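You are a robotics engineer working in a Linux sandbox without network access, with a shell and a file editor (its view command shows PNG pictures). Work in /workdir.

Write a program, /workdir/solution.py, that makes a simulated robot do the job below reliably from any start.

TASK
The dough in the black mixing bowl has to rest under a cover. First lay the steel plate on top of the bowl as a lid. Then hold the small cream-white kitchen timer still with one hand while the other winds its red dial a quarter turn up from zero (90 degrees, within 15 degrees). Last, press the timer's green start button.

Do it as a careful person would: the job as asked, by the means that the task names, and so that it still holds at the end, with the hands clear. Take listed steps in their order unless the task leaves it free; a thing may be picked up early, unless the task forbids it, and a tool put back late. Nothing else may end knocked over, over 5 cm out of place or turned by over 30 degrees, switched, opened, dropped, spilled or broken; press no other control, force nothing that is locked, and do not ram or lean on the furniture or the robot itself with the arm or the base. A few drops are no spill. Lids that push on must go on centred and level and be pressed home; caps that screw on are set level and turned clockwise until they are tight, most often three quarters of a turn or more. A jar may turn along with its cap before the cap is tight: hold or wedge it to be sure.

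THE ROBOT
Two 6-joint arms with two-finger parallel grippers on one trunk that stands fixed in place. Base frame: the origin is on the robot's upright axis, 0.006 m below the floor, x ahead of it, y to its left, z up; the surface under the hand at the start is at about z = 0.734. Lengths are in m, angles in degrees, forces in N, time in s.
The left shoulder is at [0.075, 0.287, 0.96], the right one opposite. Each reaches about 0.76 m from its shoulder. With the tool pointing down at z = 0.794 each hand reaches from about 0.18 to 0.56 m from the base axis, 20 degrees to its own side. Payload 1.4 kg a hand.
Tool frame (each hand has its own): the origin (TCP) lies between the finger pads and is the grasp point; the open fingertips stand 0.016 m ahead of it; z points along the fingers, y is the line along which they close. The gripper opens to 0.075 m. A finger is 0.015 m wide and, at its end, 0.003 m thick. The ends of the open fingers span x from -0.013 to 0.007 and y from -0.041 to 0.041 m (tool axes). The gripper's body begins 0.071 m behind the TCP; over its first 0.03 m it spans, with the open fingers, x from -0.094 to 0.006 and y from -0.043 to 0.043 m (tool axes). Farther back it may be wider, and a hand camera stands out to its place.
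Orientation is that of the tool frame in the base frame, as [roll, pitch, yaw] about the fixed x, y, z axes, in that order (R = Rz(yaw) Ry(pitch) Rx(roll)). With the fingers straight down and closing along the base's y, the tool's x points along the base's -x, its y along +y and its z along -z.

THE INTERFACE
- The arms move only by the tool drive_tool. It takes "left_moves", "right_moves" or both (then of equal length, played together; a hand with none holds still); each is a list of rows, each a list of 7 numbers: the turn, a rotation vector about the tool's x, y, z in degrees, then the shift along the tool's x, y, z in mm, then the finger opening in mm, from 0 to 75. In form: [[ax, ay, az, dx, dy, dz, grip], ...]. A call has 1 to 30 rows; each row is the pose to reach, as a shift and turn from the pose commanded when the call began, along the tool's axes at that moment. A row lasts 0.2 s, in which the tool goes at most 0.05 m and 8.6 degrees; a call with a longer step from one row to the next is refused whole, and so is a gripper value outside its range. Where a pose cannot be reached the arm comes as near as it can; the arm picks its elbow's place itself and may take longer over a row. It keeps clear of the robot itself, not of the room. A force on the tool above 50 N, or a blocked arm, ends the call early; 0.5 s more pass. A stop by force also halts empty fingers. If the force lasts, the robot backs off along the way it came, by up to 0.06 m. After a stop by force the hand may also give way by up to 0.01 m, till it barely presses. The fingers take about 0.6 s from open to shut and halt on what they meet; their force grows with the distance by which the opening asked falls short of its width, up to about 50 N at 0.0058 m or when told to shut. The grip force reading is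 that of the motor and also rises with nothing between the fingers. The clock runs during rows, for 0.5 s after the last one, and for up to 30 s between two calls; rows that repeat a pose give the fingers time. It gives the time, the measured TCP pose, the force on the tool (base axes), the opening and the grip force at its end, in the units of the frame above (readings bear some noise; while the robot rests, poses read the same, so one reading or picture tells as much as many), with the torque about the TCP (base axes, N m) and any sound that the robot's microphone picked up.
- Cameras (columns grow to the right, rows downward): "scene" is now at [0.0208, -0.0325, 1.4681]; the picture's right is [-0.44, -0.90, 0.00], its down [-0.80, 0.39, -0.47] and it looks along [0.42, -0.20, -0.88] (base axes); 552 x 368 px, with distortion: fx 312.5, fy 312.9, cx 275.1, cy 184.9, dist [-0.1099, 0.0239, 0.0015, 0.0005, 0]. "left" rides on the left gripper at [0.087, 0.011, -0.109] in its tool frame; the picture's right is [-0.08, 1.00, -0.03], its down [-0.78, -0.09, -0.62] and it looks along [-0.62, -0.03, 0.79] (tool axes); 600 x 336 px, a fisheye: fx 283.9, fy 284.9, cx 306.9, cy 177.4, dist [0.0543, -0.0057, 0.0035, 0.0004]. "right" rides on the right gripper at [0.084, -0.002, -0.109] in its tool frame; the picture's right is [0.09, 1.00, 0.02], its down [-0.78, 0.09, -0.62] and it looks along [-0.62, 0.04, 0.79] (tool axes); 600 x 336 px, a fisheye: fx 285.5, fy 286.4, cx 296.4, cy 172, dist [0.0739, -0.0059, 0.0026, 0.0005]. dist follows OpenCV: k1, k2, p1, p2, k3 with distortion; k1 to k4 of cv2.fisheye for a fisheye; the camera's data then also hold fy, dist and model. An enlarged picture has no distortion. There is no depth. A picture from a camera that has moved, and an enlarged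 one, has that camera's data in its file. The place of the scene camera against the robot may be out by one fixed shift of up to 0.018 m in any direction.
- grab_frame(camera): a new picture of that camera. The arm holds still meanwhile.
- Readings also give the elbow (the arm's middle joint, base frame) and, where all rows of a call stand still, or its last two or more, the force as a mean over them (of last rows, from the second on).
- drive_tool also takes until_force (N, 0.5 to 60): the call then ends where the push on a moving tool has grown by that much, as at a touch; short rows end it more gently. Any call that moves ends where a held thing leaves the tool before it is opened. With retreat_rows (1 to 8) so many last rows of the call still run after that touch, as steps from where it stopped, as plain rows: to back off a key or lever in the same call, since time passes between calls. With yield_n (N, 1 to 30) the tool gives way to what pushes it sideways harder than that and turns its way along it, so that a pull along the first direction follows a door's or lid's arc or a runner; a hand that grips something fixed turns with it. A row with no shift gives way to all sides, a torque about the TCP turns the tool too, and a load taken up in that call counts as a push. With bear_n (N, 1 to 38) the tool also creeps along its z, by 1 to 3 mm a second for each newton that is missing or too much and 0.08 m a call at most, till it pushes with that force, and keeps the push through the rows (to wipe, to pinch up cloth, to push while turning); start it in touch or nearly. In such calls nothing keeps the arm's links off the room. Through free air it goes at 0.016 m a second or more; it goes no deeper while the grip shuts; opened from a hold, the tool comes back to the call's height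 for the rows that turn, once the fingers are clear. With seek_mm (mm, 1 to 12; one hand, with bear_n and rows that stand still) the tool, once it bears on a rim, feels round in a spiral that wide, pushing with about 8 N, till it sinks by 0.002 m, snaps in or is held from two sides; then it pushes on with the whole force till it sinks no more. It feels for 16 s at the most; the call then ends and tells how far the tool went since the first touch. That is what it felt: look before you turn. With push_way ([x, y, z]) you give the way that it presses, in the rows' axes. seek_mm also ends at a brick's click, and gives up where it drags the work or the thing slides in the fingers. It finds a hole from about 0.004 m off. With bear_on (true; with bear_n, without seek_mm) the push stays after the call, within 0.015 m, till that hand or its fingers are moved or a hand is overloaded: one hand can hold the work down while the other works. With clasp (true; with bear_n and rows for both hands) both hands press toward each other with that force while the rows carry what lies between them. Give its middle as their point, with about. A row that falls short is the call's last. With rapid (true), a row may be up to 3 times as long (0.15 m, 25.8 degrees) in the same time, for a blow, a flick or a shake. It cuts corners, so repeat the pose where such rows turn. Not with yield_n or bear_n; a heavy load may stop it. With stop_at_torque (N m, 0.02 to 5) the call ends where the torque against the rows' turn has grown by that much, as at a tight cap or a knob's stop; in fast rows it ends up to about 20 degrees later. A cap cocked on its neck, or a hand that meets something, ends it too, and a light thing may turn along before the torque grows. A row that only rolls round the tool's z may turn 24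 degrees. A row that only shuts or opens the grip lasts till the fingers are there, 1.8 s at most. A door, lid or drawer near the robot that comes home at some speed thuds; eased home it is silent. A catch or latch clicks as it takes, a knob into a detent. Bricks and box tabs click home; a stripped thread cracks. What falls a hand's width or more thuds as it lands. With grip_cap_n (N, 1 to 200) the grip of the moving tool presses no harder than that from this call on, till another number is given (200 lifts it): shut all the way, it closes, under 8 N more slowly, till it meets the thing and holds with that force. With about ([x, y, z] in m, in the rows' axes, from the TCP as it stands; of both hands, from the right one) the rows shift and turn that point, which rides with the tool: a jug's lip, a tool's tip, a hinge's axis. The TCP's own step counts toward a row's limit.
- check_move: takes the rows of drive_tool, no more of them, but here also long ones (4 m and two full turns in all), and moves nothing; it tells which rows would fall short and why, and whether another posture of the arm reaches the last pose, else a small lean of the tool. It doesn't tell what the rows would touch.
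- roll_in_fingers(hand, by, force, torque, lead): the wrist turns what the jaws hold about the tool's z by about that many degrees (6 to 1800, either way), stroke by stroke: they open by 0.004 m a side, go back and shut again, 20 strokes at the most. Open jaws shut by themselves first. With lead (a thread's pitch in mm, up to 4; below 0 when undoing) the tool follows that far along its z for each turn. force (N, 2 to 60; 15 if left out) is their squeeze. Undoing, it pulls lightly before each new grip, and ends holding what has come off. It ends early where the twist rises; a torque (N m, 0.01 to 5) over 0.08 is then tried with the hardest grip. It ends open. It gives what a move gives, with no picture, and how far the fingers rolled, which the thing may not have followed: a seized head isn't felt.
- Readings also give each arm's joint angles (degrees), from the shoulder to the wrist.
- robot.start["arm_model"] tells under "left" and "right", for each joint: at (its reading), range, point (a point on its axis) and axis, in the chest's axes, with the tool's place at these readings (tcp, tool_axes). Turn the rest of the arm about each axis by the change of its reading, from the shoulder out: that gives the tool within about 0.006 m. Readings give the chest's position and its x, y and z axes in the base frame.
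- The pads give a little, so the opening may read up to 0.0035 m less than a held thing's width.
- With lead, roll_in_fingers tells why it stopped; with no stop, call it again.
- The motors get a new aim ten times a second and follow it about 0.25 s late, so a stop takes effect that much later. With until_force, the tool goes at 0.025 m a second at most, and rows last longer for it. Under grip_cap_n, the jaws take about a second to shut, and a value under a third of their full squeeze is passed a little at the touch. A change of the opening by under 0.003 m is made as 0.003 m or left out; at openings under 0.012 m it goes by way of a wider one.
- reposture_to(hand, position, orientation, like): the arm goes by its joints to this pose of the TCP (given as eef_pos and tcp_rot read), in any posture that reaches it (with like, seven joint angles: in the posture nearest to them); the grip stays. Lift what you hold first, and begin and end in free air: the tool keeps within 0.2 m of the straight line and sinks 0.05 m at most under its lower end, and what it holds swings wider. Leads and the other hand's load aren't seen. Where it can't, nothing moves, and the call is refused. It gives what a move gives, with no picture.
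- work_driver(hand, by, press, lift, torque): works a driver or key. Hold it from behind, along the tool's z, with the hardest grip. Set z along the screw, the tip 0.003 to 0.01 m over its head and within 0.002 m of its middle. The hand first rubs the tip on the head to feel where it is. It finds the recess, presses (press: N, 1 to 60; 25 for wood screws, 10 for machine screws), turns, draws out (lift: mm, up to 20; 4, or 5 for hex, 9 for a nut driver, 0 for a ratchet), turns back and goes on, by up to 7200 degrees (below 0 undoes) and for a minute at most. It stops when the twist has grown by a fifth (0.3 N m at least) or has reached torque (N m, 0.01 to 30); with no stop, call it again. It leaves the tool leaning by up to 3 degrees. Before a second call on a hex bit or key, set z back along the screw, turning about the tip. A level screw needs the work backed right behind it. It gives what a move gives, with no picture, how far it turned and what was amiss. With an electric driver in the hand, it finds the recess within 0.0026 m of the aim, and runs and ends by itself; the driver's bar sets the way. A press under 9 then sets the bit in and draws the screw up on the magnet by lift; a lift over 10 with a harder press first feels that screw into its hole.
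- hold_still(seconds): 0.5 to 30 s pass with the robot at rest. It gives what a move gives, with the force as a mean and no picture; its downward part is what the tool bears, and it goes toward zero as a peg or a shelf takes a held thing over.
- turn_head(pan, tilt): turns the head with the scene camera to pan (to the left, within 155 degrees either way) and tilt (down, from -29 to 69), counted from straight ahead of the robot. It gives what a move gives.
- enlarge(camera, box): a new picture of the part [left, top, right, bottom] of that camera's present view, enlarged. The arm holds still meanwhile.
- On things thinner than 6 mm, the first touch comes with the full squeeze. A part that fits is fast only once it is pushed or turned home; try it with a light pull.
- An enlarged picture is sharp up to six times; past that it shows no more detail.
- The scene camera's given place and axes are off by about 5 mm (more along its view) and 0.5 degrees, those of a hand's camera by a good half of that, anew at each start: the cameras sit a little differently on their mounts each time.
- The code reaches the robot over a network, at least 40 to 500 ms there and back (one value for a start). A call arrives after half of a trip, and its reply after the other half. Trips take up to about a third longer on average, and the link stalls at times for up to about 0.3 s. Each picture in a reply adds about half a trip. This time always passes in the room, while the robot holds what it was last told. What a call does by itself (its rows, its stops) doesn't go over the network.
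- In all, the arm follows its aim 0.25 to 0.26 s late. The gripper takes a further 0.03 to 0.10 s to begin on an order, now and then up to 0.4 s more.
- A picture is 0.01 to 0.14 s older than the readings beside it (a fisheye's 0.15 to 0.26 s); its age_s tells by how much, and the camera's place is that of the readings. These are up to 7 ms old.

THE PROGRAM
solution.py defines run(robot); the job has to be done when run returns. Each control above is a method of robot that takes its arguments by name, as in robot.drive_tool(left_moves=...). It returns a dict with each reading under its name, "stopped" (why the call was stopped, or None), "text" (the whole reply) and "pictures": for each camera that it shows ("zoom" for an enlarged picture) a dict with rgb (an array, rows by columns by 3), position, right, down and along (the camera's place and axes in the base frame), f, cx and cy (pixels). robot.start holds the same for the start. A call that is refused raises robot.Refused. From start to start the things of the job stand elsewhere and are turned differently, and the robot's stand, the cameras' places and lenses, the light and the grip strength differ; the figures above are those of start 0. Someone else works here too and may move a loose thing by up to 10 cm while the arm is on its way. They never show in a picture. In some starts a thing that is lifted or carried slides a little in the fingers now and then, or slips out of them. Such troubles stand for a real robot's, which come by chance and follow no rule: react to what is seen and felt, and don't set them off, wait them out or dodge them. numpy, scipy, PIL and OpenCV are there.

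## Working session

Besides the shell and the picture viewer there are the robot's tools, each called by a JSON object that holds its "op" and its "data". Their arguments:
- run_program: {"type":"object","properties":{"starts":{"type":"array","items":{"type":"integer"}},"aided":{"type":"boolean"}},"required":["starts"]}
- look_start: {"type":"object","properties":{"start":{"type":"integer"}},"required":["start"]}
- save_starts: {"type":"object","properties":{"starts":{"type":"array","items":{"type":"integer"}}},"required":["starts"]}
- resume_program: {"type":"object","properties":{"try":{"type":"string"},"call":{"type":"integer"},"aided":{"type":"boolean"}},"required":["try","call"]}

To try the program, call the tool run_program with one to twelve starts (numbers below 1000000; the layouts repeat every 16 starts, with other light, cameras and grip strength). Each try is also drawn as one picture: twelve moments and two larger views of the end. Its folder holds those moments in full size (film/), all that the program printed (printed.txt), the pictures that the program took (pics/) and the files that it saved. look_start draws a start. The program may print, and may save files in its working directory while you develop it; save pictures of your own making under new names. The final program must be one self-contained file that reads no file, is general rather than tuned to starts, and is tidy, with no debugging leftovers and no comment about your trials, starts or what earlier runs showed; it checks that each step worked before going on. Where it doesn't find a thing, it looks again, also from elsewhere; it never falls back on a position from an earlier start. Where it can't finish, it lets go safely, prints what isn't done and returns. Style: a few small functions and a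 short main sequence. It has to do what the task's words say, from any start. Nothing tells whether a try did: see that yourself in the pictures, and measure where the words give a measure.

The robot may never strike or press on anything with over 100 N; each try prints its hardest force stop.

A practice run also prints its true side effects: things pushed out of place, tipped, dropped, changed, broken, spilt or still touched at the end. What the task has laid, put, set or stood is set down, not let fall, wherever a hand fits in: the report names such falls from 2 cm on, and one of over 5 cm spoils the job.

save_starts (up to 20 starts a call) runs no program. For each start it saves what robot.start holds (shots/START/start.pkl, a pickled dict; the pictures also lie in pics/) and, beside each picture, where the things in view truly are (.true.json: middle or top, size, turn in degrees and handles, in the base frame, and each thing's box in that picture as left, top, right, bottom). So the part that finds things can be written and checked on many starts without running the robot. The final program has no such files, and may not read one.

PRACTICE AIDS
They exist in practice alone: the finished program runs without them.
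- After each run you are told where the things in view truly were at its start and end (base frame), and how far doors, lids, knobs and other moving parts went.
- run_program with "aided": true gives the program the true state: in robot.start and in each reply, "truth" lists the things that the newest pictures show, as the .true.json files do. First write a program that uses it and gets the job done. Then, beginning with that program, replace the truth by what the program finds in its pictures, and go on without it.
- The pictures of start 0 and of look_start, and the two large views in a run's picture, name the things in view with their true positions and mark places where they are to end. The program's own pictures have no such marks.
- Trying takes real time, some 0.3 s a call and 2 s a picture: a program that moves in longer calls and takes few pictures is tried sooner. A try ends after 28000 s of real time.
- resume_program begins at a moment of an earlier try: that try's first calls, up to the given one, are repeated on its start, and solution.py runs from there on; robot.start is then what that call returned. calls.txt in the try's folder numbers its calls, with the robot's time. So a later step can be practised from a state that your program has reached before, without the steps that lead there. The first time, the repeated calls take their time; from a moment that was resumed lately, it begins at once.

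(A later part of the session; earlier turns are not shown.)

View /workdir/pics/a.png

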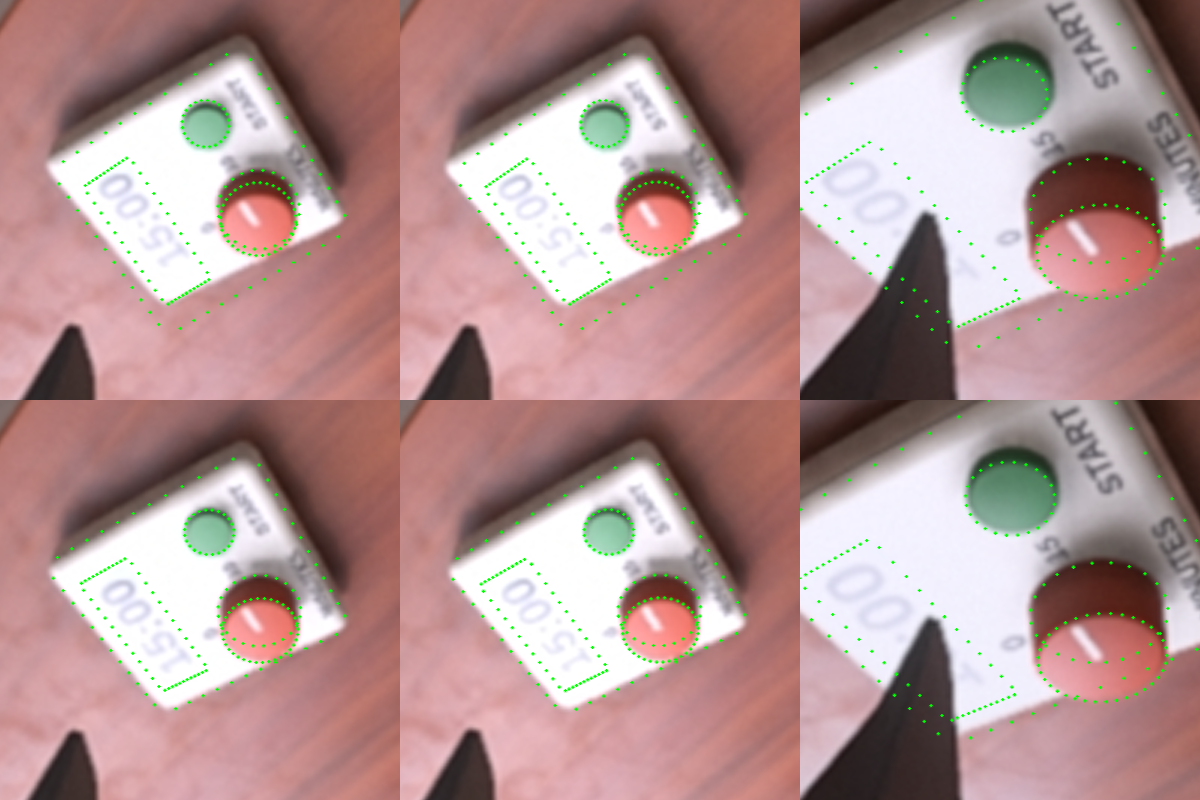

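```bash
cd /workdir && wc -l dev/parts/*.py && cat dev/parts/1_geometry.py dev/parts/2_vision.py
```

```text
  159 dev/parts/1_geometry.py
  184 dev/parts/2_vision.py
  292 dev/parts/3_robot.py
   97 dev/parts/4_plans.py
   84 dev/parts/5_plate.py
  112 dev/parts/6_timer.py
   30 dev/parts/7_main.py
  958 total
"""Lay the steel plate on the mixing bowl, wind the timer a quarter turn and start it.

Poses are 4x4 matrices, lengths metres, angles degrees. The world is the room as the scene
camera sees it; each hand learns from its own camera how its readings differ from that.
"""
from collections import namedtuple

import cv2
import numpy as np
from numpy.linalg import inv, norm
from scipy import ndimage, optimize, signal
from scipy.spatial import distance
from scipy.spatial.transform import Rotation

X, Y, Z = np.eye(3)
QUARTER_TURN = 90

# Plate and bowl: middle and radius of the rim. Timer: foot of the dial and width of the case,
# with x toward the button and y toward the display and the dial's zero mark.
Thing = namedtuple("Thing", "pose size")


class Miss(Exception):
    """A step did not come out as it should; the hands clear off and it is tried anew."""


# ---------------------------------------------------------------- geometry

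def unit(v):
    return v / norm(v, axis=-1, keepdims=True)


def dot(a, b):
    return (a * b).sum(-1)


def excess(v, slack):
    return v * (1 - slack / max(norm(v), slack))


def bearing(v):
    return np.degrees(np.arctan2(v[..., 1], v[..., 0]))


def shift(v):
    pose = np.zeros(np.shape(v)[:-1] + (4, 4)) + np.eye(4)
    pose[..., :3, 3] = v
    return pose


def turn(axis, angle=1.0):
    v = np.multiply.outer(angle, axis)
    pose = shift(0 * v)
    pose[..., :3, :3] = Rotation.from_rotvec(v.reshape(-1, 3), degrees=True).as_matrix().reshape(v.shape + (3,))
    return pose


def origin(pose):
    return pose[..., :3, 3]


def attitude(pose):
    return shift(-origin(pose)) @ pose


def rotvec(pose):
    return Rotation.from_matrix(pose[:3, :3]).as_rotvec(degrees=True)


def carry(pose, points):
    return points @ np.swapaxes(pose[..., :3, :3], -1, -2) + origin(pose)[..., None, :]


def point(thing, local):
    return origin(thing.pose @ shift(np.multiply(local, thing.size)))


def about(centre, rotation):
    return shift(centre) @ rotation @ shift(-centre)


def at_height(pose, height):
    return shift(Z * (height - origin(pose))) @ pose


def partly(step, parts):
    return shift(np.outer(parts, origin(step))) @ turn(rotvec(step), parts)


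def near(pose, target, tolerance):
    step = inv(pose) @ target
    return norm(origin(step)) < tolerance and norm(rotvec(step)) < 500 * tolerance


def tilt(pose):
    return np.degrees(np.arccos(min(pose[2, 2], 1)))


def choices(*ranges):
    return [a.ravel() for a in np.meshgrid(*ranges, indexing="ij")]


# ---------------------------------------------------------------- the arms

ARM_BASE = {"left": np.array([.06, .3, .96]), "right": np.array([.06, -.3, .96])}
OUTWARD = {"left": 1, "right": -1}
UPPER_ARM, FOREARM = .264, .2523
JOINT_RANGE = np.array([[-140, -88, 2, -88, -88, -118], [140, 118, 175, 88, 88, 118]])
JOINT_STIFFNESS = np.array([80, 80, 80, 10, 10, 10])
WRIST = np.array([-.044, 0, -.1661])
TIP = np.array([.004, 0, .016])
HAND_BALLS = np.array([  # x, y, z, radius in the tool frame
    [0, 0, .002, .008], [-.008, 0, -.02, .014], [-.02, 0, -.055, .026],
    [-.02, .02, -.092, .028], [-.02, -.02, -.092, .028], [-.07, .02, -.092, .028], [-.07, -.02, -.092, .028],
    [-.044, 0, -.13, .035], [-.044, 0, -.18, .045], [-.044, 0, -.24, .045],
    [.035, 0, -.135, .02], [.087, 0, -.115, .025]])


def tool(azimuth, lean=0, roll=0, skew=0):
    """Fingers pointing down, then leaning toward the azimuth; skew tips them within the pads' plane."""
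    return turn(Z, azimuth) @ turn(Y, 180 - np.asarray(lean)) @ turn(Z, roll) @ turn(Y, skew)


def joints(side, pose):
    """Joint angles, points on the joints' axes, these axes, and the reach to spare at tool poses."""
    wrist, x, z = origin(pose @ shift(WRIST)), pose[..., :3, 0], pose[..., :3, 2]
    out = unit((wrist - ARM_BASE[side]) * (1 - Z))
    normal = np.cross(Z, out)
    link = unit(z - normal * dot(z, normal)[..., None])
    shoulder, knuckle = ARM_BASE[side] + .02 * out, wrist - .0741 * link
    span = knuckle - shoulder
    bend = np.arccos(np.clip((dot(span, span) - UPPER_ARM**2 - FOREARM**2) / (2 * UPPER_ARM * FOREARM), -1, 1))
    q2 = np.arctan2(dot(span, out), span[..., 2]) - np.angle(UPPER_ARM + FOREARM * np.exp(1j * bend))
    q3 = bend + np.radians(13.75)
    q4 = np.arctan2(dot(link, out), link[..., 2]) % (2 * np.pi) - q2 - q3
    across = np.cross(normal, link)
    q6 = np.arctan2(dot(np.cross(across, x), z), dot(across, x))
    angles = np.stack([np.radians(bearing(out)), q2, q3, q4, np.arcsin(dot(z, normal)), q6], -1)
    elbow = shoulder + UPPER_ARM * (out * np.sin(q2)[..., None] + Z * np.cos(q2)[..., None])
    return (np.degrees(angles), [ARM_BASE[side], shoulder, elbow, knuckle, wrist, wrist],
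            [Z, normal, normal, normal, across, z], UPPER_ARM + FOREARM - norm(span, axis=-1))


def strain(side, pose):
    """Near 0 for an easy pose, 1 at the end of a joint's range or of the arm's reach."""
    angles, _, _, spare = joints(side, pose)
    slack = np.minimum(angles - JOINT_RANGE[0], JOINT_RANGE[1] - angles)
    return np.exp(-slack / 10).sum(-1) + np.exp(-spare / .018)


def crowding(pose, table, obstacles):
    """Near 0 where the hand's body is well clear, 1 where it meets the table or an obstacle (top, radius)."""
    balls = carry(pose, HAND_BALLS[2:, :3])
    gap = balls[..., 2] - table
    for top, radius in obstacles:
        gap = np.minimum(gap, np.maximum(norm((balls - top)[..., :2], axis=-1) - radius, balls[..., 2] - top[2]))
    return np.exp(-(gap - HAND_BALLS[2:, 3]).min(-1) / .012)


# ---------------------------------------------------------------- outlines, as strokes of twelve points

def arcs(x, y, z, radius, parts, half_span=180):
    a = np.radians(half_span) * ((np.arange(parts * 12) + .5) / (parts * 6) - 1).reshape(parts, 12)
    return np.stack([x + radius * np.cos(a), y + radius * np.sin(a), z + 0 * a], -1)


def box(x, y, z, half_x, half_y, part):
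    t, one = np.linspace(-part, part, 12), np.ones(12)
    sides = (t, one), (t, -one), (one, t), (-one, t)
    return np.array([np.stack([x + half_x * u, y + half_y * v, z * one], -1) for u, v in sides])


def finger_outline(opening):
    ends = np.array([[[5.3, 3.5, 16], [6.6, 6.4, -4]], [[3.2, 0, 15], [-7.7, 0, 8]],
                     [[-7.7, 0, 8], [-15.4, -.3, -4]], [[6, .3, 16], [6, 3.2, 16]]]) / 1000
    finger = np.linspace(ends[:, 0], ends[:, 1], 12, axis=1) + Y * opening / 2
    return np.vstack([finger, finger * [1, -1, 1]])


# In units of the thing's size.
PLATE_HEIGHT, BOWL_HEIGHT, TIMER_HEIGHT = .21, 1.05, .24
PLATE_WALL = 30
CASE, DISPLAY, DIAL_TOP, BUTTON = np.array([[.18, .208, 0], [.181, .508, 0], [0, 0, .17], [.472, -.013, .046]])
DIAL_RADIUS = .19
BOWL_OUTLINE = arcs(0, 0, 0, 1, 5, 95)
BOWL_NEAR_RIM, BOWL_WALL = np.vstack(arcs(0, 0, 0, -.985, 5, 95)), np.vstack(arcs(0, 0, -.55, -.8, 4, 65))
NO_BALLS = np.zeros((0, 4))
TIMER_OUTLINE = np.vstack([box(*DISPLAY, .35, .133, .9), box(*CASE - .04 * Z, .5, .537, .85),
                           arcs(*DIAL_TOP, .168, 3), arcs(0, 0, .01, DIAL_RADIUS, 2), arcs(*BUTTON, .105, 2)])


def plate_outline(plate, eye, balls=NO_BALLS):
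    """What an eye sees of the plate's rim, floor and foot, past its own wall and the balls (x, y, z, radius)."""
    rim, floor, foot = arcs(0, 0, 0, 1, 14), arcs(0, 0, -.167, .89, 12), arcs(0, 0, -PLATE_HEIGHT, .89, 12)
    rays = [origin(inv(plate.pose) @ shift(eye)) / plate.size - ring[:, 6] for ring in (floor, foot)]
    out = [norm(ring[:, 6] - ray * ring[0, 0, 2] / ray[:, 2:], axis=1) for ring, ray in zip((floor, foot), rays)]
    outline = np.vstack([rim, floor[out[0] < .98], foot[out[1] > 1.03]]) * plate.size
    rays = unit(carry(plate.pose, outline[:, 6]) - eye)
    return outline[(norm(np.cross(rays[:, None], balls[:, :3] - eye), axis=-1) > balls[:, 3]).all(1)]


# ---------------------------------------------------------------- pictures

def project(picture, points):
    local = (points - picture["position"]) @ np.array([picture[k] for k in ("right", "down", "along")]).T
    xy = local[..., :2] / np.maximum(local[..., 2:], 1e-3)
    r, k = norm(xy, axis=-1, keepdims=True) + 1e-12, picture.get("dist")
    if picture.get("model") == "fisheye":
        t = np.arctan(r)
        xy = xy * t * np.polyval([k[3], k[2], k[1], k[0], 1], t * t) / r
    elif k is not None:
        p = np.array([k[3], k[2]])
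        xy = xy * (np.polyval([k[4], k[1], k[0], 1], r * r) + 2 * dot(xy, p)[..., None]) + p * r * r
    return xy * [picture["f"], picture.get("fy", picture["f"])] + [picture["cx"], picture["cy"]]


def lookup(image, pixels):
    flat = pixels.reshape(-1, pixels.shape[-2], 2).clip(-1e4, 1e4).astype(np.float32)
    return cv2.remap(np.float32(image), flat, None, cv2.INTER_LINEAR).reshape(pixels.shape[:-1] + image.shape[2:])


def colours(picture, points):
    return lookup(picture["rgb"], project(picture, points))


def blur(image, sigma):
    return cv2.GaussianBlur(np.float32(image), (0, 0), sigma)


def in_frame(picture, pose, outline):
    pixels = project(picture, carry(pose, outline[:, 6]))
    return np.mean(((pixels > 0) & (pixels < picture["rgb"].shape[1::-1])).all(1))


def level_grid(centre, half, step):
    t = np.arange(-half, half + step / 2, step)
    return centre + t[:, None, None] * X + t[:, None] * Y


def view_centre(picture, height):
    eye, along = np.array([picture["position"], picture["along"]])
    return eye + along * (height - eye[2]) / along[2]


def scaled(thing, eye, factor):
    """The thing as it would be if it looked the same from so many times as far."""
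    return Thing(shift((origin(thing.pose) - eye) * (factor - 1)) @ thing.pose, thing.size * factor)


def edge_field(rgb, floor):
    """Each pixel's edge direction as a doubled angle, of length near 1 on clear edges."""
    tone = np.log(blur(rgb, .9) + 20)
    g = np.gradient(tone, axis=1) + 1j * np.gradient(tone, axis=0)
    return (g * g).sum(-1) / ((abs(g)**2).sum(-1) + floor**2)


def fit_outline(picture, outline, guess, across, along, tip=0, yaw=0, stretch=0, tries=3, decoy=None):
    """The pose near the guess where the outline lies best on edges, how well (up to 1), and its height factor."""
    field = edge_field(picture["rgb"], .02)
    field = np.dstack([field.real, field.imag])
    if decoy is not None:
        cv2.polylines(field, [np.int32(project(picture, decoy).round())], False, (0, 0), 7)
    field = sum(w * blur(field, s) for w, s in ((.4, .7), (.3, 2), (.3, 5)))
    ray = unit(origin(guess) - picture["position"])
    side = unit(np.cross(ray, picture["right"]))
    axes = np.array([side * across, np.cross(ray, side) * across, ray * along])

    def pose(x):
        return shift(origin(guess) + x[..., :3] @ axes) @ turn(x[..., 3:6] * [tip, tip, yaw]) @ attitude(guess)

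    def misfit(x):
        points = outline.reshape(-1, 3) * (1 + x[6, :, None, None] * stretch * Z)
        pixels = project(picture, carry(pose(x.T), points)).reshape(x.shape[1], -1, 12, 2)
        tangent = np.angle(np.gradient(pixels, axis=2) @ [1, 1j])
        return (lookup(field, pixels) @ [1, 1j] * np.exp(-2j * tangent)).real.mean((1, 2))

    best = min((optimize.differential_evolution(
        misfit, [(-1, 1)] * 7, strategy="randtobest1bin", popsize=20, recombination=.9, maxiter=200, tol=.002,
        seed=seed, polish=False, vectorized=True, updating="deferred") for seed in range(tries)), key=lambda r: r.fun)
    return pose(best.x), -best.fun, 1 + best.x[6] * stretch


def spot_rounds(picture, height):
    """Rough places of the likeliest plate (round and grey) and bowl (round and black around its dough)."""
    grid = level_grid(view_centre(picture, height), .6, .004)
    rgb = colours(picture, grid)
    field, radii = edge_field(rgb, .035), np.arange(.065, .155, .003)
    offset = level_grid(0, .16, .004) @ [1j, 1, 0]
    rings = [np.exp(-((abs(offset) - r) / .003)**2) for r in radii]
    votes = np.array([signal.fftconvolve(field, w * np.exp(-2j * np.angle(offset)) / w.sum(), "same").real for w in rings])
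    best, plates, bowls = votes.max(0), [(.35, None)], [(.5, None)]
    for i, j in np.argwhere((best == ndimage.maximum_filter(best, 21)) & (best > .35)):
        away = turn(Z, bearing(grid[i, j] - picture["position"]))
        thing = Thing(shift(grid[i, j]) @ away, radii[votes[:, i, j].argmax()])
        inside = rgb[norm(grid - grid[i, j], axis=-1) < .85 * thing.size]
        light = inside.max(1) + 1
        if np.percentile(light, 20) < .27 * np.percentile(light, 90):
            bowls.append((best[i, j], thing))
        else:
            plates.append((best[i, j] - np.median(np.ptp(inside, axis=1) / light), thing))
    return [max(found, key=lambda f: f[0])[1] for found in (plates, bowls)]


def spot_timer(picture, centre, half):
    """The rough place of the timer: a green spot with a white face and a dark dial about it."""
    grid = level_grid(centre, half, .002)
    rgb = colours(picture, grid)
    green = blur((rgb[..., 1] - rgb[..., 0]) / (rgb[..., 0] + rgb[..., 1] + 20), 1.5)
    white = blur(picture["rgb"].min(-1), .002 * picture["f"] / norm(centre - picture["position"]))
    face = np.vstack([level_grid(CASE, .72, .06).reshape(-1, 3), *arcs(0, 0, .09, .12, 4)])
    pattern = (abs(face - CASE).max(1) < .52) & (norm(face, axis=1) > .2) & (norm(face - BUTTON, axis=1) > .12)
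    yaw, size = choices(np.arange(0, 360, 4), np.geomspace(.06, .125, 20))
    layouts = carry(turn(Z, yaw), face - BUTTON) * size[:, None, None]
    best, timer = .4, None
    peaks = np.argwhere((green == ndimage.maximum_filter(green, 15)) & (green > .06))
    for i, j in sorted(peaks, key=lambda p: -green[tuple(p)])[:25]:
        button = grid[(norm(grid - grid[i, j], axis=-1) < .018) & (green > .5 * green[i, j])].mean(0)
        seen = lookup(white, project(picture, button + layouts))
        score = unit(seen - seen.mean(1, keepdims=True) + 1e-3) @ unit(pattern - pattern.mean())
        k = score.argmax()
        if score[k] > best:
            best, timer = score[k], Thing(shift(button) @ turn(Z, yaw[k]) @ shift(-BUTTON * size[k]), size[k])
    return timer


def dial_angle(picture, timer, relief):
    """How far clockwise of the zero mark the dial's white pointer stands."""
    angle, aside = choices(np.arange(-20, 200), np.linspace(-.025, .025, 15))
    across, along = choices(np.linspace(-.03, .03, 8), np.linspace(.03, .135, 8))
    patches = carry(turn(Z, -angle) @ shift(np.outer(aside, X) + .185 * relief * Z), np.outer(across, X) + np.outer(along, Y))
    white = colours(picture, carry(timer.pose, patches * timer.size)).min(-1)
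    return angle[np.argmax(white @ np.sign(.017 - abs(across)) * (1 - abs(aside)))]


def bare_table(picture, timer, grid):
    """Which points of a grid on the table lie under the timer, or look as smooth and coloured as the table round it."""
    tone = np.log(blur(colours(picture, grid), 1.2) + 10)
    apart = norm(grid - point(timer, CASE), axis=-1) / timer.size
    unlike = tone - np.median(tone[abs(apart - 1.2) < .1], axis=0)
    edges = norm(np.gradient(tone.mean(-1)), axis=0)
    return (np.ptp(unlike, axis=-1) < .5) & (unlike.mean(-1) > -.3) & (edges < .06) | (apart < 1.2)
```

```bash
cd /workdir && cat dev/parts/3_robot.py
```

```text
# ---------------------------------------------------------------- hand and head

CAMERA_KEYS = "right", "down", "along", "position"
CREEP = .003
OVERLOOK = shift([.06, 0, -.1])


def camera_pose(picture):
    return np.vstack([np.transpose([picture[k] for k in CAMERA_KEYS]), [0, 0, 0, 1]])


class Hand:
    """One arm. Its readings are off by a twist about the wrist and an offset, learned from sightings."""

    def __init__(self, robot, side):
        self.robot, self.side = robot, side
        self.twist, self.offset = np.eye(4), np.zeros(3)
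        self.pressing, self.way_out, self.parked, self.clicks = np.eye(4), None, False, 0
        self.note(robot.start)
        self.opening = np.clip(self.width, 0, .075)
        picture = robot.start["pictures"][side]
        fingers, score, _ = fit_outline(picture, finger_outline(self.width), self.reading, .008, .012)
        self.given_mount = inv(self.reading) @ camera_pose(picture)
        self.mount = inv(fingers) @ camera_pose(picture) if score > .45 else self.given_mount

    def note(self, reply):
        roll, pitch, yaw = reply[self.side + "_tcp_rot"]
        self.reading = shift(reply[self.side + "_eef_pos"]) @ turn(Z, yaw) @ turn(Y, pitch) @ turn(X, roll)
        self.force = np.array(reply[self.side + "_wrist_force"])
        self.width = reply[self.side + "_gripper_width"]
        self.clicks += "click" in (reply.get("heard") or "")
        if reply.get("stopped"):
            raise Miss(f"the {self.side} arm stopped: {reply['stopped']}")

    @property
    def pose(self):
        return shift(self.offset) @ about(origin(self.reading @ shift(WRIST)), self.twist) @ self.reading

    def as_read(self, pose):
        return shift(-self.offset) @ about(origin(pose @ shift(WRIST)), self.twist.T) @ pose

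    def balls(self):
        _, points, axes, _ = joints(self.side, self.pose)
        hand = np.c_[carry(self.pose, HAND_BALLS[:, :3]), HAND_BALLS[:, 3]]
        return np.vstack([hand, [*points[3], .05], [*points[4] - .06 * axes[4], .04]])

    def learn(self, pose):
        """Take it that the hand is at this pose of the world."""
        self.twist = attitude(pose) @ attitude(self.reading).T
        self.offset = origin(pose @ shift(WRIST)) - origin(self.reading @ shift(WRIST))

    def locate(self, pose, name):
        """Learn from the sight of a thing, unless that puts the hand so far off that the thing must have moved."""
        jumped = self.offset.any() and norm(origin(pose) - origin(self.pose)) > .03
        self.learn(pose)
        if jumped or norm(self.offset) > .06 or norm(rotvec(self.twist)) > 15:
            raise Miss(f"the {name} has been moved")

    def picture(self):
        picture = self.robot.grab_frame(camera=self.side)["pictures"][self.side]
        self.reading = camera_pose(picture) @ inv(self.given_mount)
        return {**picture, **dict(zip(CAMERA_KEYS, (self.pose @ self.mount)[:3].T))}

    def drive(self, steps, opening=None):
        """Send the aim through steps in the tool's frame while the fingers go to the opening."""
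        openings = np.linspace(self.opening, self.opening if opening is None else opening, len(steps) + 1)[1:]
        self.opening = openings[-1]
        rows = np.array([[*rotvec(step), *1000 * origin(step), 1000 * gap] for step, gap in zip(steps, openings)])
        self.note(self.robot.drive_tool(**{self.side + "_moves": rows.tolist()}))

    def nudge(self, step, opening=None, rows=1):
        rows = int(min(30, np.ceil(max(rows, norm(rotvec(step)) / 5, norm(origin(step)) / .025))))
        self.drive(partly(step, np.arange(1, rows + 1) / rows), opening)

    def fingers(self, opening, rows=3):
        self.nudge(np.eye(4), opening, rows)

    def move(self, target, opening=None):
        self.nudge(inv(self.reading) @ self.as_read(target), opening)

    def reach(self, target, opening=None):
        """Move, then make up for what the soft joints leave undone."""
        for _ in range(3):
            self.move(target, opening)
            if near(self.pose, target, .003):
                break

    def home_in(self, target, sight, opening, tolerance, way_out=Z):
        """Go to target() and look with sight(self), over again until the camera finds the hand there."""
        self.way_out = way_out @ target()[:3, :3]
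        for attempt in range(5):
            self.reach(target(), opening)
            sight(self)
            if near(self.pose, target(), tolerance + .001 * attempt):
                return
        raise Miss(f"the {self.side} hand does not come to its place")

    def creep(self, through, way):
        """One small step along the way, keeping to the line through a pose."""
        astray = excess(np.cross(way, np.cross(origin(through) - origin(self.pose), way)), .0015)
        self.move(shift(CREEP * way + astray) @ self.pose @ turn(excess(rotvec(inv(self.pose) @ through), .8)))

    def touch(self, target, way, beyond=.025):
        """Creep toward and past the target until the hand stays behind its aim and is pushed back."""
        self.move(shift(-.01 * way) @ target)
        start, force = origin(self.pose), self.force
        for sent in np.arange(CREEP, .025 + beyond, CREEP):
            self.creep(target, way)
            lag = sent - dot(origin(self.pose) - start, way)
            if lag > (.007 if self.force[2] > 2 else .02) or dot(force - self.force, way) > 14:
                return
        raise Miss(f"the {self.side} hand met nothing where it should have touched")

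    def draw_back(self, way, length):
        """Leave a touch without dragging the thing along."""
        start = self.pose
        for _ in range(10):
            if dot(origin(self.pose) - origin(start), way) < .006:
                self.creep(start, way)
        self.move(shift(length * way) @ start)

    def press(self, force):
        """From a touch, aim so far on that the joints' springs push the tips straight down with this much more force."""
        _, points, axes, _ = joints(self.side, self.reading)
        levers = np.cross(axes, origin(self.reading @ shift(TIP)) - points)
        gives = np.degrees(levers @ (-force * Z) / JOINT_STIFFNESS)
        turns = [about(centre, turn(axis, give)) for centre, axis, give in zip(points, axes, gives)]
        step = np.linalg.multi_dot([inv(self.reading), *turns, self.reading])
        self.pressing = self.pressing @ step
        self.nudge(step, rows=6)

    def let_go(self):
        """Ease off what the hand presses or holds and leave it the way the hand came."""
        if self.way_out is None:
            return
        way, ease = self.pose[:3, :3] @ self.way_out, inv(self.pressing)
        self.way_out, self.pressing = None, np.eye(4)
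        if origin(ease).any():
            self.nudge(ease, rows=4)
        elif self.width > self.opening + .001:
            self.fingers(min(.075, self.width + .015), 6)
        self.draw_back(way, .06)

    def swing(self, reading):
        angles = Rotation.from_matrix(reading[:3, :3]).as_euler("xyz", degrees=True)
        self.note(self.robot.reposture_to(hand=self.side, position=origin(reading).tolist(), orientation=angles.tolist()))

    def come_over(self, target, height):
        """Leave the parking place for a pose at this height from which the camera sees the target."""
        over = target @ OVERLOOK
        pull = np.linspace(-.1, .2, 16)
        inward = unit((ARM_BASE[self.side] - origin(over)) * (1 - Z))
        over = shift(np.outer(pull, inward) + Z * (height - origin(over)[2])) @ over
        self.parked = False
        self.swing(over[np.argmin(strain(self.side, over) + 3 * abs(pull))])

    def park(self):
        """Draw back from the work and go aside, out of the scene camera's way."""
        if self.parked:
            return
        self.let_go()
        self.twist, self.offset = np.eye(4), np.zeros(3)
        rise = ARM_BASE[self.side][2] + .02 - origin(self.reading)[2]
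        if rise > 0:
            pull = np.linspace(-.05, .2, 11)
            inward = unit((ARM_BASE[self.side] - origin(self.reading)) * (1 - Z))
            raised = shift(np.outer(pull, inward) + Z * rise) @ self.reading
            self.move(raised[np.argmin(strain(self.side, raised) + 3 * abs(pull))])
        out = OUTWARD[self.side]
        self.swing(shift(ARM_BASE[self.side] + [0, .22 * out, .06]) @ tool(90 * out))
        self.parked = True


class Scene:
    """Where the things are. The head has no depth, so their scale is a guess until a hand has gauged it."""

    def __init__(self, robot):
        self.robot = robot
        self.table, self.failed_poses = ARM_BASE["left"][2] - .22, []
        self.view = self.plate = self.bowl = self.black = self.timer = self.relief = self.wound = self.home = None

    @property
    def eye(self):
        return np.array(self.view["position"])

    def seat(self):
        """The middle of the plate's rim when it lies on the bowl."""
        return origin(self.bowl.pose) + Z * PLATE_HEIGHT * self.plate.size

    def rescale(self, factor):
        self.table = self.eye[2] + (self.table - self.eye[2]) * factor
        self.plate, self.bowl, self.timer = (scaled(t, self.eye, factor) for t in (self.plate, self.bowl, self.timer))

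    def standing(self, thing, height, floor=None):
        """The thing slid along the line of sight until it stands on the floor; height is in units of its size."""
        floor = self.table if floor is None else floor
        return scaled(thing, self.eye, (self.eye[2] - floor) / (self.eye - point(thing, -height * Z))[2])

    def close_up(self, centre, radius):
        middle, half = project(self.view, centre), self.view["f"] * radius / norm(centre - self.eye)
        corners = np.clip([middle - half, middle + half], 0, self.view["rgb"].shape[1::-1])
        return self.robot.enlarge(camera="scene", box=corners.astype(int).ravel().tolist())["pictures"]["zoom"]

    def fit_plate(self, guess, across, along, tip, hand=None):
        """With the hand that holds it: leave out what the hand hides, and the bowl's rim, which looks like the plate's."""
        picture = self.close_up(origin(guess.pose), 1.15 * guess.size + across)
        outline = plate_outline(guess, self.eye, hand.balls() if hand else NO_BALLS)
        decoy = carry(self.bowl.pose, BOWL_NEAR_RIM * self.bowl.size) if hand else None
        pose, score, _ = fit_outline(picture, outline, guess.pose, across, along, tip, decoy=decoy)
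        if score < (.33 if hand else .45):
            raise Miss("the plate is not to be seen")
        return Thing(pose, guess.size)

    def find_plate(self, spot):
        if self.plate is None:
            self.plate = self.standing(self.fit_plate(spot, .025, .14, 0), PLATE_HEIGHT)
        else:
            self.plate = scaled(self.fit_plate(spot, .025, .14, 25), self.eye, self.plate.size / spot.size)

    def find_bowl(self, spot):
        size = max(spot.size, .1)  # The round that was spotted may be the dough's.
        picture = self.close_up(origin(spot.pose), 1.6 * size)
        pose, score, _ = fit_outline(picture, BOWL_OUTLINE * size, spot.pose, .05, .25, tries=5)
        if score < .65:
            raise Miss("the bowl is not to be seen")
        self.bowl = self.standing(Thing(pose, size), BOWL_HEIGHT)
        self.black = np.median(self.bowl_wall(picture))

    def bowl_wall(self, picture):
        return colours(picture, carry(self.bowl.pose, BOWL_WALL * self.bowl.size)).max(-1)

    def bowl_in_place(self):
        """Whether the bowl's near wall, which shows under the plate, is still where it was."""
        wall = self.bowl_wall(self.close_up(origin(self.bowl.pose), 1.5 * self.bowl.size))
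        return np.mean(wall < 1.5 * self.black + 15) > .8

    def find_timer(self, spot):
        picture = self.close_up(point(spot, CASE), .95 * spot.size)
        pose, score, self.relief = fit_outline(picture, TIMER_OUTLINE * spot.size, spot.pose, .015, .12, 0, 15, .25)
        if score < .5:
            raise Miss("the timer is not to be seen")
        self.timer = self.standing(Thing(pose, spot.size), TIMER_HEIGHT * self.relief)
        self.wound = dial_angle(picture, self.timer, self.relief)

    def sight_plate(self, hand):
        """Place the hand by its view of the plate; the scale is that at which both cameras agree on its height."""
        picture, plate = hand.picture(), self.plate
        camera, ranges = picture["position"], (.035, .025, 4) if hand.offset.any() else (.11, .1, 9)
        seen, score, _ = fit_outline(picture, plate_outline(plate, camera), plate.pose, *ranges, tries=5)
        if score < .33:
            raise Miss("the plate is not where it was")
        factor = (self.eye - camera)[2] / (self.eye - origin(plate.pose @ inv(seen) @ shift(camera)))[2]
        hand.locate(scaled(plate, self.eye, factor).pose @ inv(scaled(Thing(seen, 1), camera, factor).pose) @ hand.pose, "plate")
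        self.rescale(factor)

    def sight_timer(self, hand):
        """Place the hand by its view of the timer, and read the dial."""
        picture, timer = hand.picture(), self.timer
        camera, outline = picture["position"], TIMER_OUTLINE * timer.size * [1, 1, self.relief]
        spot = spot_timer(picture, point(timer, BUTTON), .16)
        guesses = [scaled(guess, camera, timer.size / guess.size).pose for guess in (timer, spot) if guess]
        fits = [fit_outline(picture, outline, guess, .012, .18 * norm(origin(guess) - camera), 10, 15) for guess in guesses]
        seen, score, _ = max(fits, key=lambda fit: fit[1])
        if score < .36 * max(in_frame(picture, seen, outline), .8):
            raise Miss("the timer is not where it was")
        self.wound = dial_angle(picture, Thing(seen, timer.size), self.relief)
        hand.locate(timer.pose @ inv(seen) @ hand.pose, "timer")

    def look(self, pan=None, down=55):
        if pan is not None:
            self.robot.turn_head(pan=float(pan), tilt=float(down))
        self.view = self.robot.grab_frame(camera="scene")["pictures"]["scene"]

    def survey(self, *names):
        """Find the named things, turning the head further and further as long as one is missing."""
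        finders = {"plate": self.find_plate, "bowl": self.find_bowl, "timer": self.find_timer}
        for pan in None, 0, 35, -35, 70, -70:
            self.look(pan)
            spots = dict(zip(("plate", "bowl"), spot_rounds(self.view, self.table + .04)))
            spots["timer"] = spot_timer(self.view, view_centre(self.view, self.table + .04), .55)
            trouble = Miss(f"the {' and '.join(n for n in names if spots[n] is None)} is not to be seen")
            if all(spots[name] for name in names):
                if self.timer is None:
                    sight = np.mean([origin(spots[name].pose) for name in names], 0) - self.eye
                    self.look(bearing(sight), np.degrees(np.arcsin(-unit(sight)[2])))
                try:
                    return [finders[name](spots[name]) for name in names]
                except Miss as miss:
                    trouble = miss
        raise trouble
```

```bash
cd /workdir && cat dev/parts/4_plans.py dev/parts/5_plate.py
```

```text
# ---------------------------------------------------------------- choosing grips

def shunned(scene, poses):
    """A cost for holding the tool as it was held when something went wrong."""
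    return sum(.2 * np.exp(-((poses - failed)[..., :3, :3]**2).sum((-1, -2)) / .4) for failed in scene.failed_poses)


def effort(scene, side, poses):
    """What speaks against tool poses at the timer."""
    return strain(side, poses) + crowding(poses, scene.table, [(scene.seat(), scene.plate.size + .01)]) + shunned(scene, poses)


def rim_grip(plate, side, skew):
    """The tool astride the plate's wall with its tips just over the table, in the plate's frame."""
    tip = np.array([-.91, 0, -.12]) * plate.size - OUTWARD[side] * (.006 + .0003 * skew) * Y
    return shift(tip) @ tool(0, PLATE_WALL, -90 * OUTWARD[side], skew) @ shift(.008 * X - TIP)


def plan_laying(scene, hand, grip):
    """The plate's pose on the bowl that is easy for the arm and leaves it in view; it slopes only for more reach."""
    azimuth, slope = choices(np.arange(-180, 180, 4), np.arange(9))
    poses = shift(scene.seat()) @ turn(Z, azimuth) @ about(-X * scene.bowl.size, turn(Y, -slope))
    aside = norm(np.cross(origin(poses @ grip @ shift(WRIST)) - scene.eye, unit(scene.seat() - scene.eye)), axis=-1)
    cost = strain(hand.side, hand.as_read(poses @ grip)) + .17 * slope + 3 * np.maximum(0, .17 - aside)
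    return cost.min(), poses[cost.argmin()]


def plan_taking(scene, hand):
    """Cost, tool pose and grip (in the frame of the plate as it is held) of the best way to take the plate."""
    plate, plans = scene.plate, []
    obstacles = [(point(scene.timer, CASE + .25 * Z), .75 * scene.timer.size), (origin(scene.bowl.pose), scene.bowl.size)]
    for skew in range(0, 37, 6):
        grip = rim_grip(plate, hand.side, skew)
        poses = plate.pose @ turn(Z, np.arange(0, 360, 3)) @ grip
        cost = strain(hand.side, poses) + strain(hand.side, at_height(poses, scene.seat()[2] + .045))
        cost += .5 * crowding(poses, scene.table, obstacles) + shunned(scene, poses)
        plans.append((cost.min() + plan_laying(scene, hand, grip)[0] + .002 * skew, poses[cost.argmin()], grip))
    return min(plans, key=lambda plan: plan[0])


def dial_grip(azimuth, lean):
    """The tool astride the dial with its tips on the timer's face, in the timer's frame."""
    return tool(azimuth, lean) @ shift(.003 * X - TIP)


def hovering(pose):
    return shift(.04 * Z) @ pose @ shift(.012 * X)


def plan_timer(scene, timer):
    """Cost, winding arm, holding arm, the grip at the start of a stroke, the stroke's length and the hold."""
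    plans = []
    for winder, holder in (("left", "right"), ("right", "left")):
        along, azimuth, lean, roll = choices([-.1, .18, .46], np.arange(0, 360, 15), [35, 45, 55, 63], [-90, -45, 0, 45, 90])
        holds = shift((np.outer(along, X) + .55 * Y) * timer.size) @ tool(azimuth, lean, roll) @ shift(-TIP)
        holding = effort(scene, holder, timer.pose @ holds) + .003 * lean
        keep = holding.argsort()[:400]
        holds, holding = holds[keep], holding[keep]
        holder_balls = carry(holds, HAND_BALLS[:, :3]).reshape(-1, 3)
        azimuth, lean, stroke = choices(np.arange(0, 360, 10), [10, 20, 30, 40], [90, 45])
        grips = dial_grip(azimuth[:, None] - np.outer(stroke, np.linspace(0, 1, 4)), lean[:, None])
        winding = effort(scene, winder, timer.pose @ grips).max(1)
        winding += .005 * abs(lean - 18) + .2 * (stroke < 90) + .3 * grips[:, 0, 0, 1]**8
        radii = HAND_BALLS[:, 3] + .02 * (HAND_BALLS[:, 2] > -.07)
        for i in winding.argsort()[:30]:
            visited = np.array([*grips[i], hovering(grips[i, 0]), shift(.06 * Z) @ grips[i, 0] @ OVERLOOK])
            apart = distance.cdist(holder_balls, carry(visited, HAND_BALLS[:, :3]).reshape(-1, 3))
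            gap = ((apart - np.tile(radii, len(visited))).min(1).reshape(len(holds), -1) - HAND_BALLS[:, 3]).min(1)
            cost = winding[i] + holding + np.exp(-gap / .012)
            k = cost.argmin()
            plans.append((cost[k], winder, holder, grips[i, 0], stroke[i], holds[k]))
    return min(plans, key=lambda plan: plan[0])


def plan_upright(scene, spot, places):
    """The arm and the tool pose, in the timer's frame, with the tips on a spot of the timer at each of its places."""
    azimuth, lean = choices(np.arange(0, 360, 10), [10, 20, 30, 40])
    poses = shift(spot * scene.timer.size) @ tool(azimuth, lean) @ shift(-TIP)
    cost = .01 * lean + .3 * poses[:, 0, 1]**8
    costs = {side: cost + effort(scene, side, np.array(places)[:, None] @ poses).max(0) for side in ARM_BASE}
    side = min(costs, key=lambda s: costs[s].min())
    return side, poses[costs[side].argmin()]


def plan_fetching(scene):
    """A pose for the timer, a short way off over bare table, in which both hands can work on it."""
    start, size, half, step = point(scene.timer, CASE - TIMER_HEIGHT * Z), scene.timer.size, .6, .005
    bare = bare_table(scene.view, scene.timer, level_grid(start, half, step))
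    ways = level_grid(0, half, 3 * step).reshape(-1, 3)
    room = lookup(ndimage.distance_transform_edt(bare, step), (np.linspace(0, ways, 40, axis=1)[..., 1::-1] + half) / step)
    farthest = np.max([norm(start + ways - base, axis=1) for base in ARM_BASE.values()], axis=0)
    cost = norm(ways, axis=1) + 5 * np.maximum(0, farthest - .7) + 10 * np.maximum(0, size - room[:, -1])
    way = ways[np.where(room.min(1) > .5 * size, cost, np.inf).argmin()]
    poses = {yaw: shift(way) @ about(start, turn(Z, yaw)) @ scene.timer.pose for yaw in range(-120, 121, 20)}
    return poses[min(poses, key=lambda yaw: plan_timer(scene, Thing(poses[yaw], size))[0] + .002 * abs(yaw))]


# ---------------------------------------------------------------- the plate

def take_plate(scene, hand):
    """Pinch the plate's wall; gives the grip."""
    hand.come_over(plan_taking(scene, hand)[1], ARM_BASE[hand.side][2] + .02)
    scene.sight_plate(hand)
    hand.move(plan_taking(scene, hand)[1] @ shift([.03, 0, -.09]), .075)
    scene.sight_plate(hand)
    _, target, grip = plan_taking(scene, hand)
    on_plate = inv(scene.plate.pose) @ target
    hand.home_in(lambda: scene.plate.pose @ on_plate @ shift([.01, 0, -.04]), scene.sight_plate, .05, .008, -target[:3, 2])
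    target = scene.plate.pose @ on_plate
    hand.reach(target @ shift(-.026 * Z), .026)
    if origin(scene.plate.pose)[2] < scene.table + .04:
        hand.touch(target @ shift(-.005 * Z), target[:3, 2])
    else:
        hand.reach(target)
    hand.fingers(0, 8)
    hand.fingers(0)
    if not .001 < hand.width < .008:
        raise Miss("the fingers did not close on the plate's wall")
    return inv(target @ inv(grip)) @ hand.pose


def watch_plate(scene, hand, grip, resting=False):
    """The pose of the plate in the hand: its height from the arm or from the bowl under it, the rest from the head."""
    if hand.width < .001:
        raise Miss("the plate has slipped out of the fingers")
    seen = scene.fit_plate(Thing(hand.pose @ inv(grip), scene.plate.size), .04 if resting else .06, .012, 9, hand)
    height = scene.seat()[2] + .004 if resting else origin(seen.pose + hand.pose - seen.pose @ grip)[2]
    return scene.standing(seen, 0, height).pose


def seat_plate(scene, hand, grip):
    """Carry the plate over the bowl and lower it, over again until it rests on the middle."""
    hand.reach(shift(.05 * Z) @ hand.pose)
    lifted = watch_plate(scene, hand, grip)
    grip = inv(lifted) @ hand.pose
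    level = shift(origin(lifted)) @ turn(Z, bearing(lifted[:3, 0]))
    hand.reach(at_height(level, scene.seat()[2] + .045) @ grip)
    hand.reach(shift(.045 * Z) @ plan_laying(scene, hand, grip)[1] @ shift(-.015 * X) @ grip)
    hand.learn(watch_plate(scene, hand, grip) @ grip)
    if not scene.bowl_in_place():
        raise Miss("the bowl has been moved")
    for tolerance in .005, .006, .009, .013:
        target = plan_laying(scene, hand, grip)[1] @ grip
        hand.reach(shift(.02 * Z) @ target)
        hand.touch(target, -Z, .04)
        resting = watch_plate(scene, hand, grip, resting=True)
        hand.learn(resting @ grip)
        if norm((origin(resting) - scene.seat())[:2]) < tolerance:
            return
        hand.move(shift(.025 * Z) @ hand.pose)
    raise Miss("the plate does not come to the middle of the bowl")


def cover_bowl(scene, hands):
    hand = min(hands.values(), key=lambda h: plan_taking(scene, h)[0])
    grip = take_plate(scene, hand)
    taken, errors = hand.pose, (hand.twist, hand.offset)
    try:
        seat_plate(scene, hand, grip)
    except (Miss, hand.robot.Refused):
        if hand.width > .001:
            hand.twist, hand.offset = errors
            for pose in hand.pose, taken:
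                hand.reach(at_height(pose, scene.seat()[2] + .045))
            hand.reach(shift(.025 * Z) @ taken)
            hand.touch(taken, -Z)
        raise


def bowl_covered(scene):
    if scene.timer is None:
        scene.survey("plate", "bowl", "timer")
        return False
    scene.survey("plate", "timer")
    plate = scene.standing(scene.plate, 0, scene.seat()[2])
    off = norm(origin(plate.pose) - scene.seat())
    if off > 2 * plate.size:
        scene.survey("bowl")
    return off < .016 and abs(plate.size / scene.plate.size - 1) < .05 and tilt(plate.pose) < 5 and scene.bowl_in_place()
```

```bash
cd /workdir && cat dev/parts/6_timer.py dev/parts/7_main.py; cat solution.py; cat dev/edit.py; cat tr.sh
```

```text
# ---------------------------------------------------------------- the timer

def approach_timer(scene, hand, pose):
    hand.come_over(scene.timer.pose @ pose, scene.table + .19)
    hand.fingers(.075)
    scene.sight_timer(hand)


def hover(scene, hand, pose):
    hand.home_in(lambda: scene.timer.pose @ hovering(pose), scene.sight_timer, .06, .005)


def set_tips_on(hand, target):
    hand.fingers(0, 4)
    hand.reach(shift(.018 * Z) @ target)
    hand.touch(target, -Z)


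def hold_timer(scene, hand, hold):
    hand.home_in(lambda: shift(.025 * Z) @ scene.timer.pose @ hold @ shift(-.025 * Z), scene.sight_timer, .075, .008)
    set_tips_on(hand, scene.timer.pose @ hold)
    hand.press(8)


def grip_dial(scene, hand, grip):
    target, width = scene.timer.pose @ grip, 2 * DIAL_RADIUS * scene.timer.size
    hand.reach(shift(.02 * Z) @ target, width + .013)
    hand.touch(target, -Z)
    if origin(hand.pose)[2] > origin(target)[2] + .01:
        raise Miss("a finger has come down on the dial")
    hand.move(shift(.009 * Z) @ hand.pose)
    hand.fingers(width - .014, 4)
    hand.fingers(width - .014)
    if abs(hand.width - width + .003) > .007:
        raise Miss("the fingers did not close on the dial")


def turn_dial(scene, hand, angle):
    axis = inv(hand.pose) @ scene.timer.pose
    hand.drive(about(origin(axis) * (1 - Y), turn(-axis[:3, 2], np.linspace(0, angle, 19)[1:])))


def carry_timer(scene, hands, goal):
    """Carry the timer by its dial, just clear of the table."""
    places = scene.timer.pose @ partly(inv(scene.timer.pose) @ goal, np.linspace(0, 1, 6))
    side, pose = plan_upright(scene, np.zeros(3), places)
    hand, grip = hands[side], pose @ shift(.003 * X)
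    approach_timer(scene, hand, grip)
    hover(scene, hand, grip)
    grip_dial(scene, hand, grip)
    if scene.home is None:
        scene.home = scene.timer.pose
    grip = inv(scene.timer.pose) @ hand.pose
    for place in places:
        hand.reach(shift(.017 * Z) @ place @ grip)
    hand.touch(goal @ grip, -Z)


def wind_timer(scene, winder, holder, grip, stroke, hold):
    approach_timer(scene, holder, hold)
    hold_timer(scene, holder, hold)
    approach_timer(scene, winder, grip)
    for _ in range(6):
        hover(scene, winder, grip)
        if abs(scene.wound - QUARTER_TURN) < 7:
            break
        grip_dial(scene, winder, grip)
        turn_dial(scene, winder, np.clip(QUARTER_TURN - scene.wound, -20, stroke + 8))
        winder.fingers(winder.width + .014, 4)
        winder.draw_back(Z, .04)


def set_timer(scene, hands):
    """Wind the timer; one that only one hand reaches is fetched first and put back afterwards."""
    cost, winder, holder, *poses = plan_timer(scene, scene.timer)
    if abs(scene.wound - QUARTER_TURN) < 10:
        carry_timer(scene, hands, scene.home)
    elif cost > 1.8:
        carry_timer(scene, hands, plan_fetching(scene))
    else:
        wind_timer(scene, hands[winder], hands[holder], *poses)


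def timer_set(scene):
    scene.survey("timer")
    return abs(scene.wound - QUARTER_TURN) < 10 and (scene.home is None or near(scene.timer.pose, scene.home, .025))


def press_start(scene, hands):
    side, pose = plan_upright(scene, BUTTON, [scene.timer.pose])
    hand = hands[side]
    approach_timer(scene, hand, pose)
    hover(scene, hand, pose)
    hand.clicks = 0
    set_tips_on(hand, scene.timer.pose @ pose)
    for _ in range(6):
        if not hand.clicks:
            hand.press(4)


def timer_running(scene):
    """Whether the digits of the display change."""
    scene.survey("timer")
    digits = carry(scene.timer.pose, (DISPLAY + level_grid(0, 1, .025) * [.32, .11, 0]) * scene.timer.size)
    looks = []
    for _ in range(2):
        scene.robot.hold_still(seconds=1.5)
        look = blur(colours(scene.close_up(point(scene.timer, CASE), scene.timer.size), digits).mean(-1), 1)
        looks.append(look / np.percentile(look, 80))
    return np.mean(abs(looks[0] - looks[1]) > .25) > .01


# ---------------------------------------------------------------- the job

def clear_off(hands):
    for action in Hand.let_go, Hand.park:
        for hand in sorted(hands.values(), key=lambda h: norm(origin(h.pressing))):
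            action(hand)


def achieve(scene, hands, step, done):
    """Do the step until, with the hands clear, it is seen to be done."""
    for tries_left in range(8, -1, -1):
        try:
            clear_off(hands)
            if done(scene):
                return True
            if tries_left:
                step(scene, hands)
        except (Miss, scene.robot.Refused) as trouble:
            print(trouble)
    return False


def run(robot):
    scene, hands = Scene(robot), {side: Hand(robot, side) for side in ARM_BASE}
    steps = [("covering the bowl", cover_bowl, bowl_covered),
             ("winding the timer", set_timer, timer_set),
             ("starting the timer", press_start, timer_running)]
    while steps and achieve(scene, hands, *steps[0][1:]):
        steps.pop(0)
    print("Not done: " + ", ".join(name for name, _, _ in steps) if steps else "Done.")
import sys,traceback; sys.path.insert(0,'/workdir/dev')
import tracer
def run(robot):
    G,robot=tracer.start(robot)
    try: G['run'](robot)
    except Exception as e: G['say'](traceback.format_exc()); print('CRASH',repr(e))
def sub(f,a,b):
    import glob
    f=glob.glob('/workdir/dev/parts/%d_*.py'%f)[0]
    s=open(f).read(); assert s.count(a)==1,(f,a,s.count(a)); open(f,'w').write(s.replace(a,b))
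def swap(f,name,new):
    """replace a whole def (top level or method)"""
    import glob,ast
    f=glob.glob('/workdir/dev/parts/%d_*.py'%f)[0]; s=open(f).read(); L=s.split('\n')
    n=[x for x in ast.walk(ast.parse(s)) if isinstance(x,ast.FunctionDef) and x.name==name]; assert len(n)==1,(name,len(n))
    L[n[0].lineno-1:n[0].end_lineno]=new.strip('\n').split('\n'); open(f,'w').write('\n'.join(L))
#!/bin/bash
# tr.sh RUN from to [grep -v pattern]
awk -v a=$2 -v b=$3 '$1+0>=a && $1+0<=b' /workdir/runs/$1/trace.txt | grep -v "${4:-zzzz}" | sed 's/  */ /g' | cut -c1-${W:-130}
```

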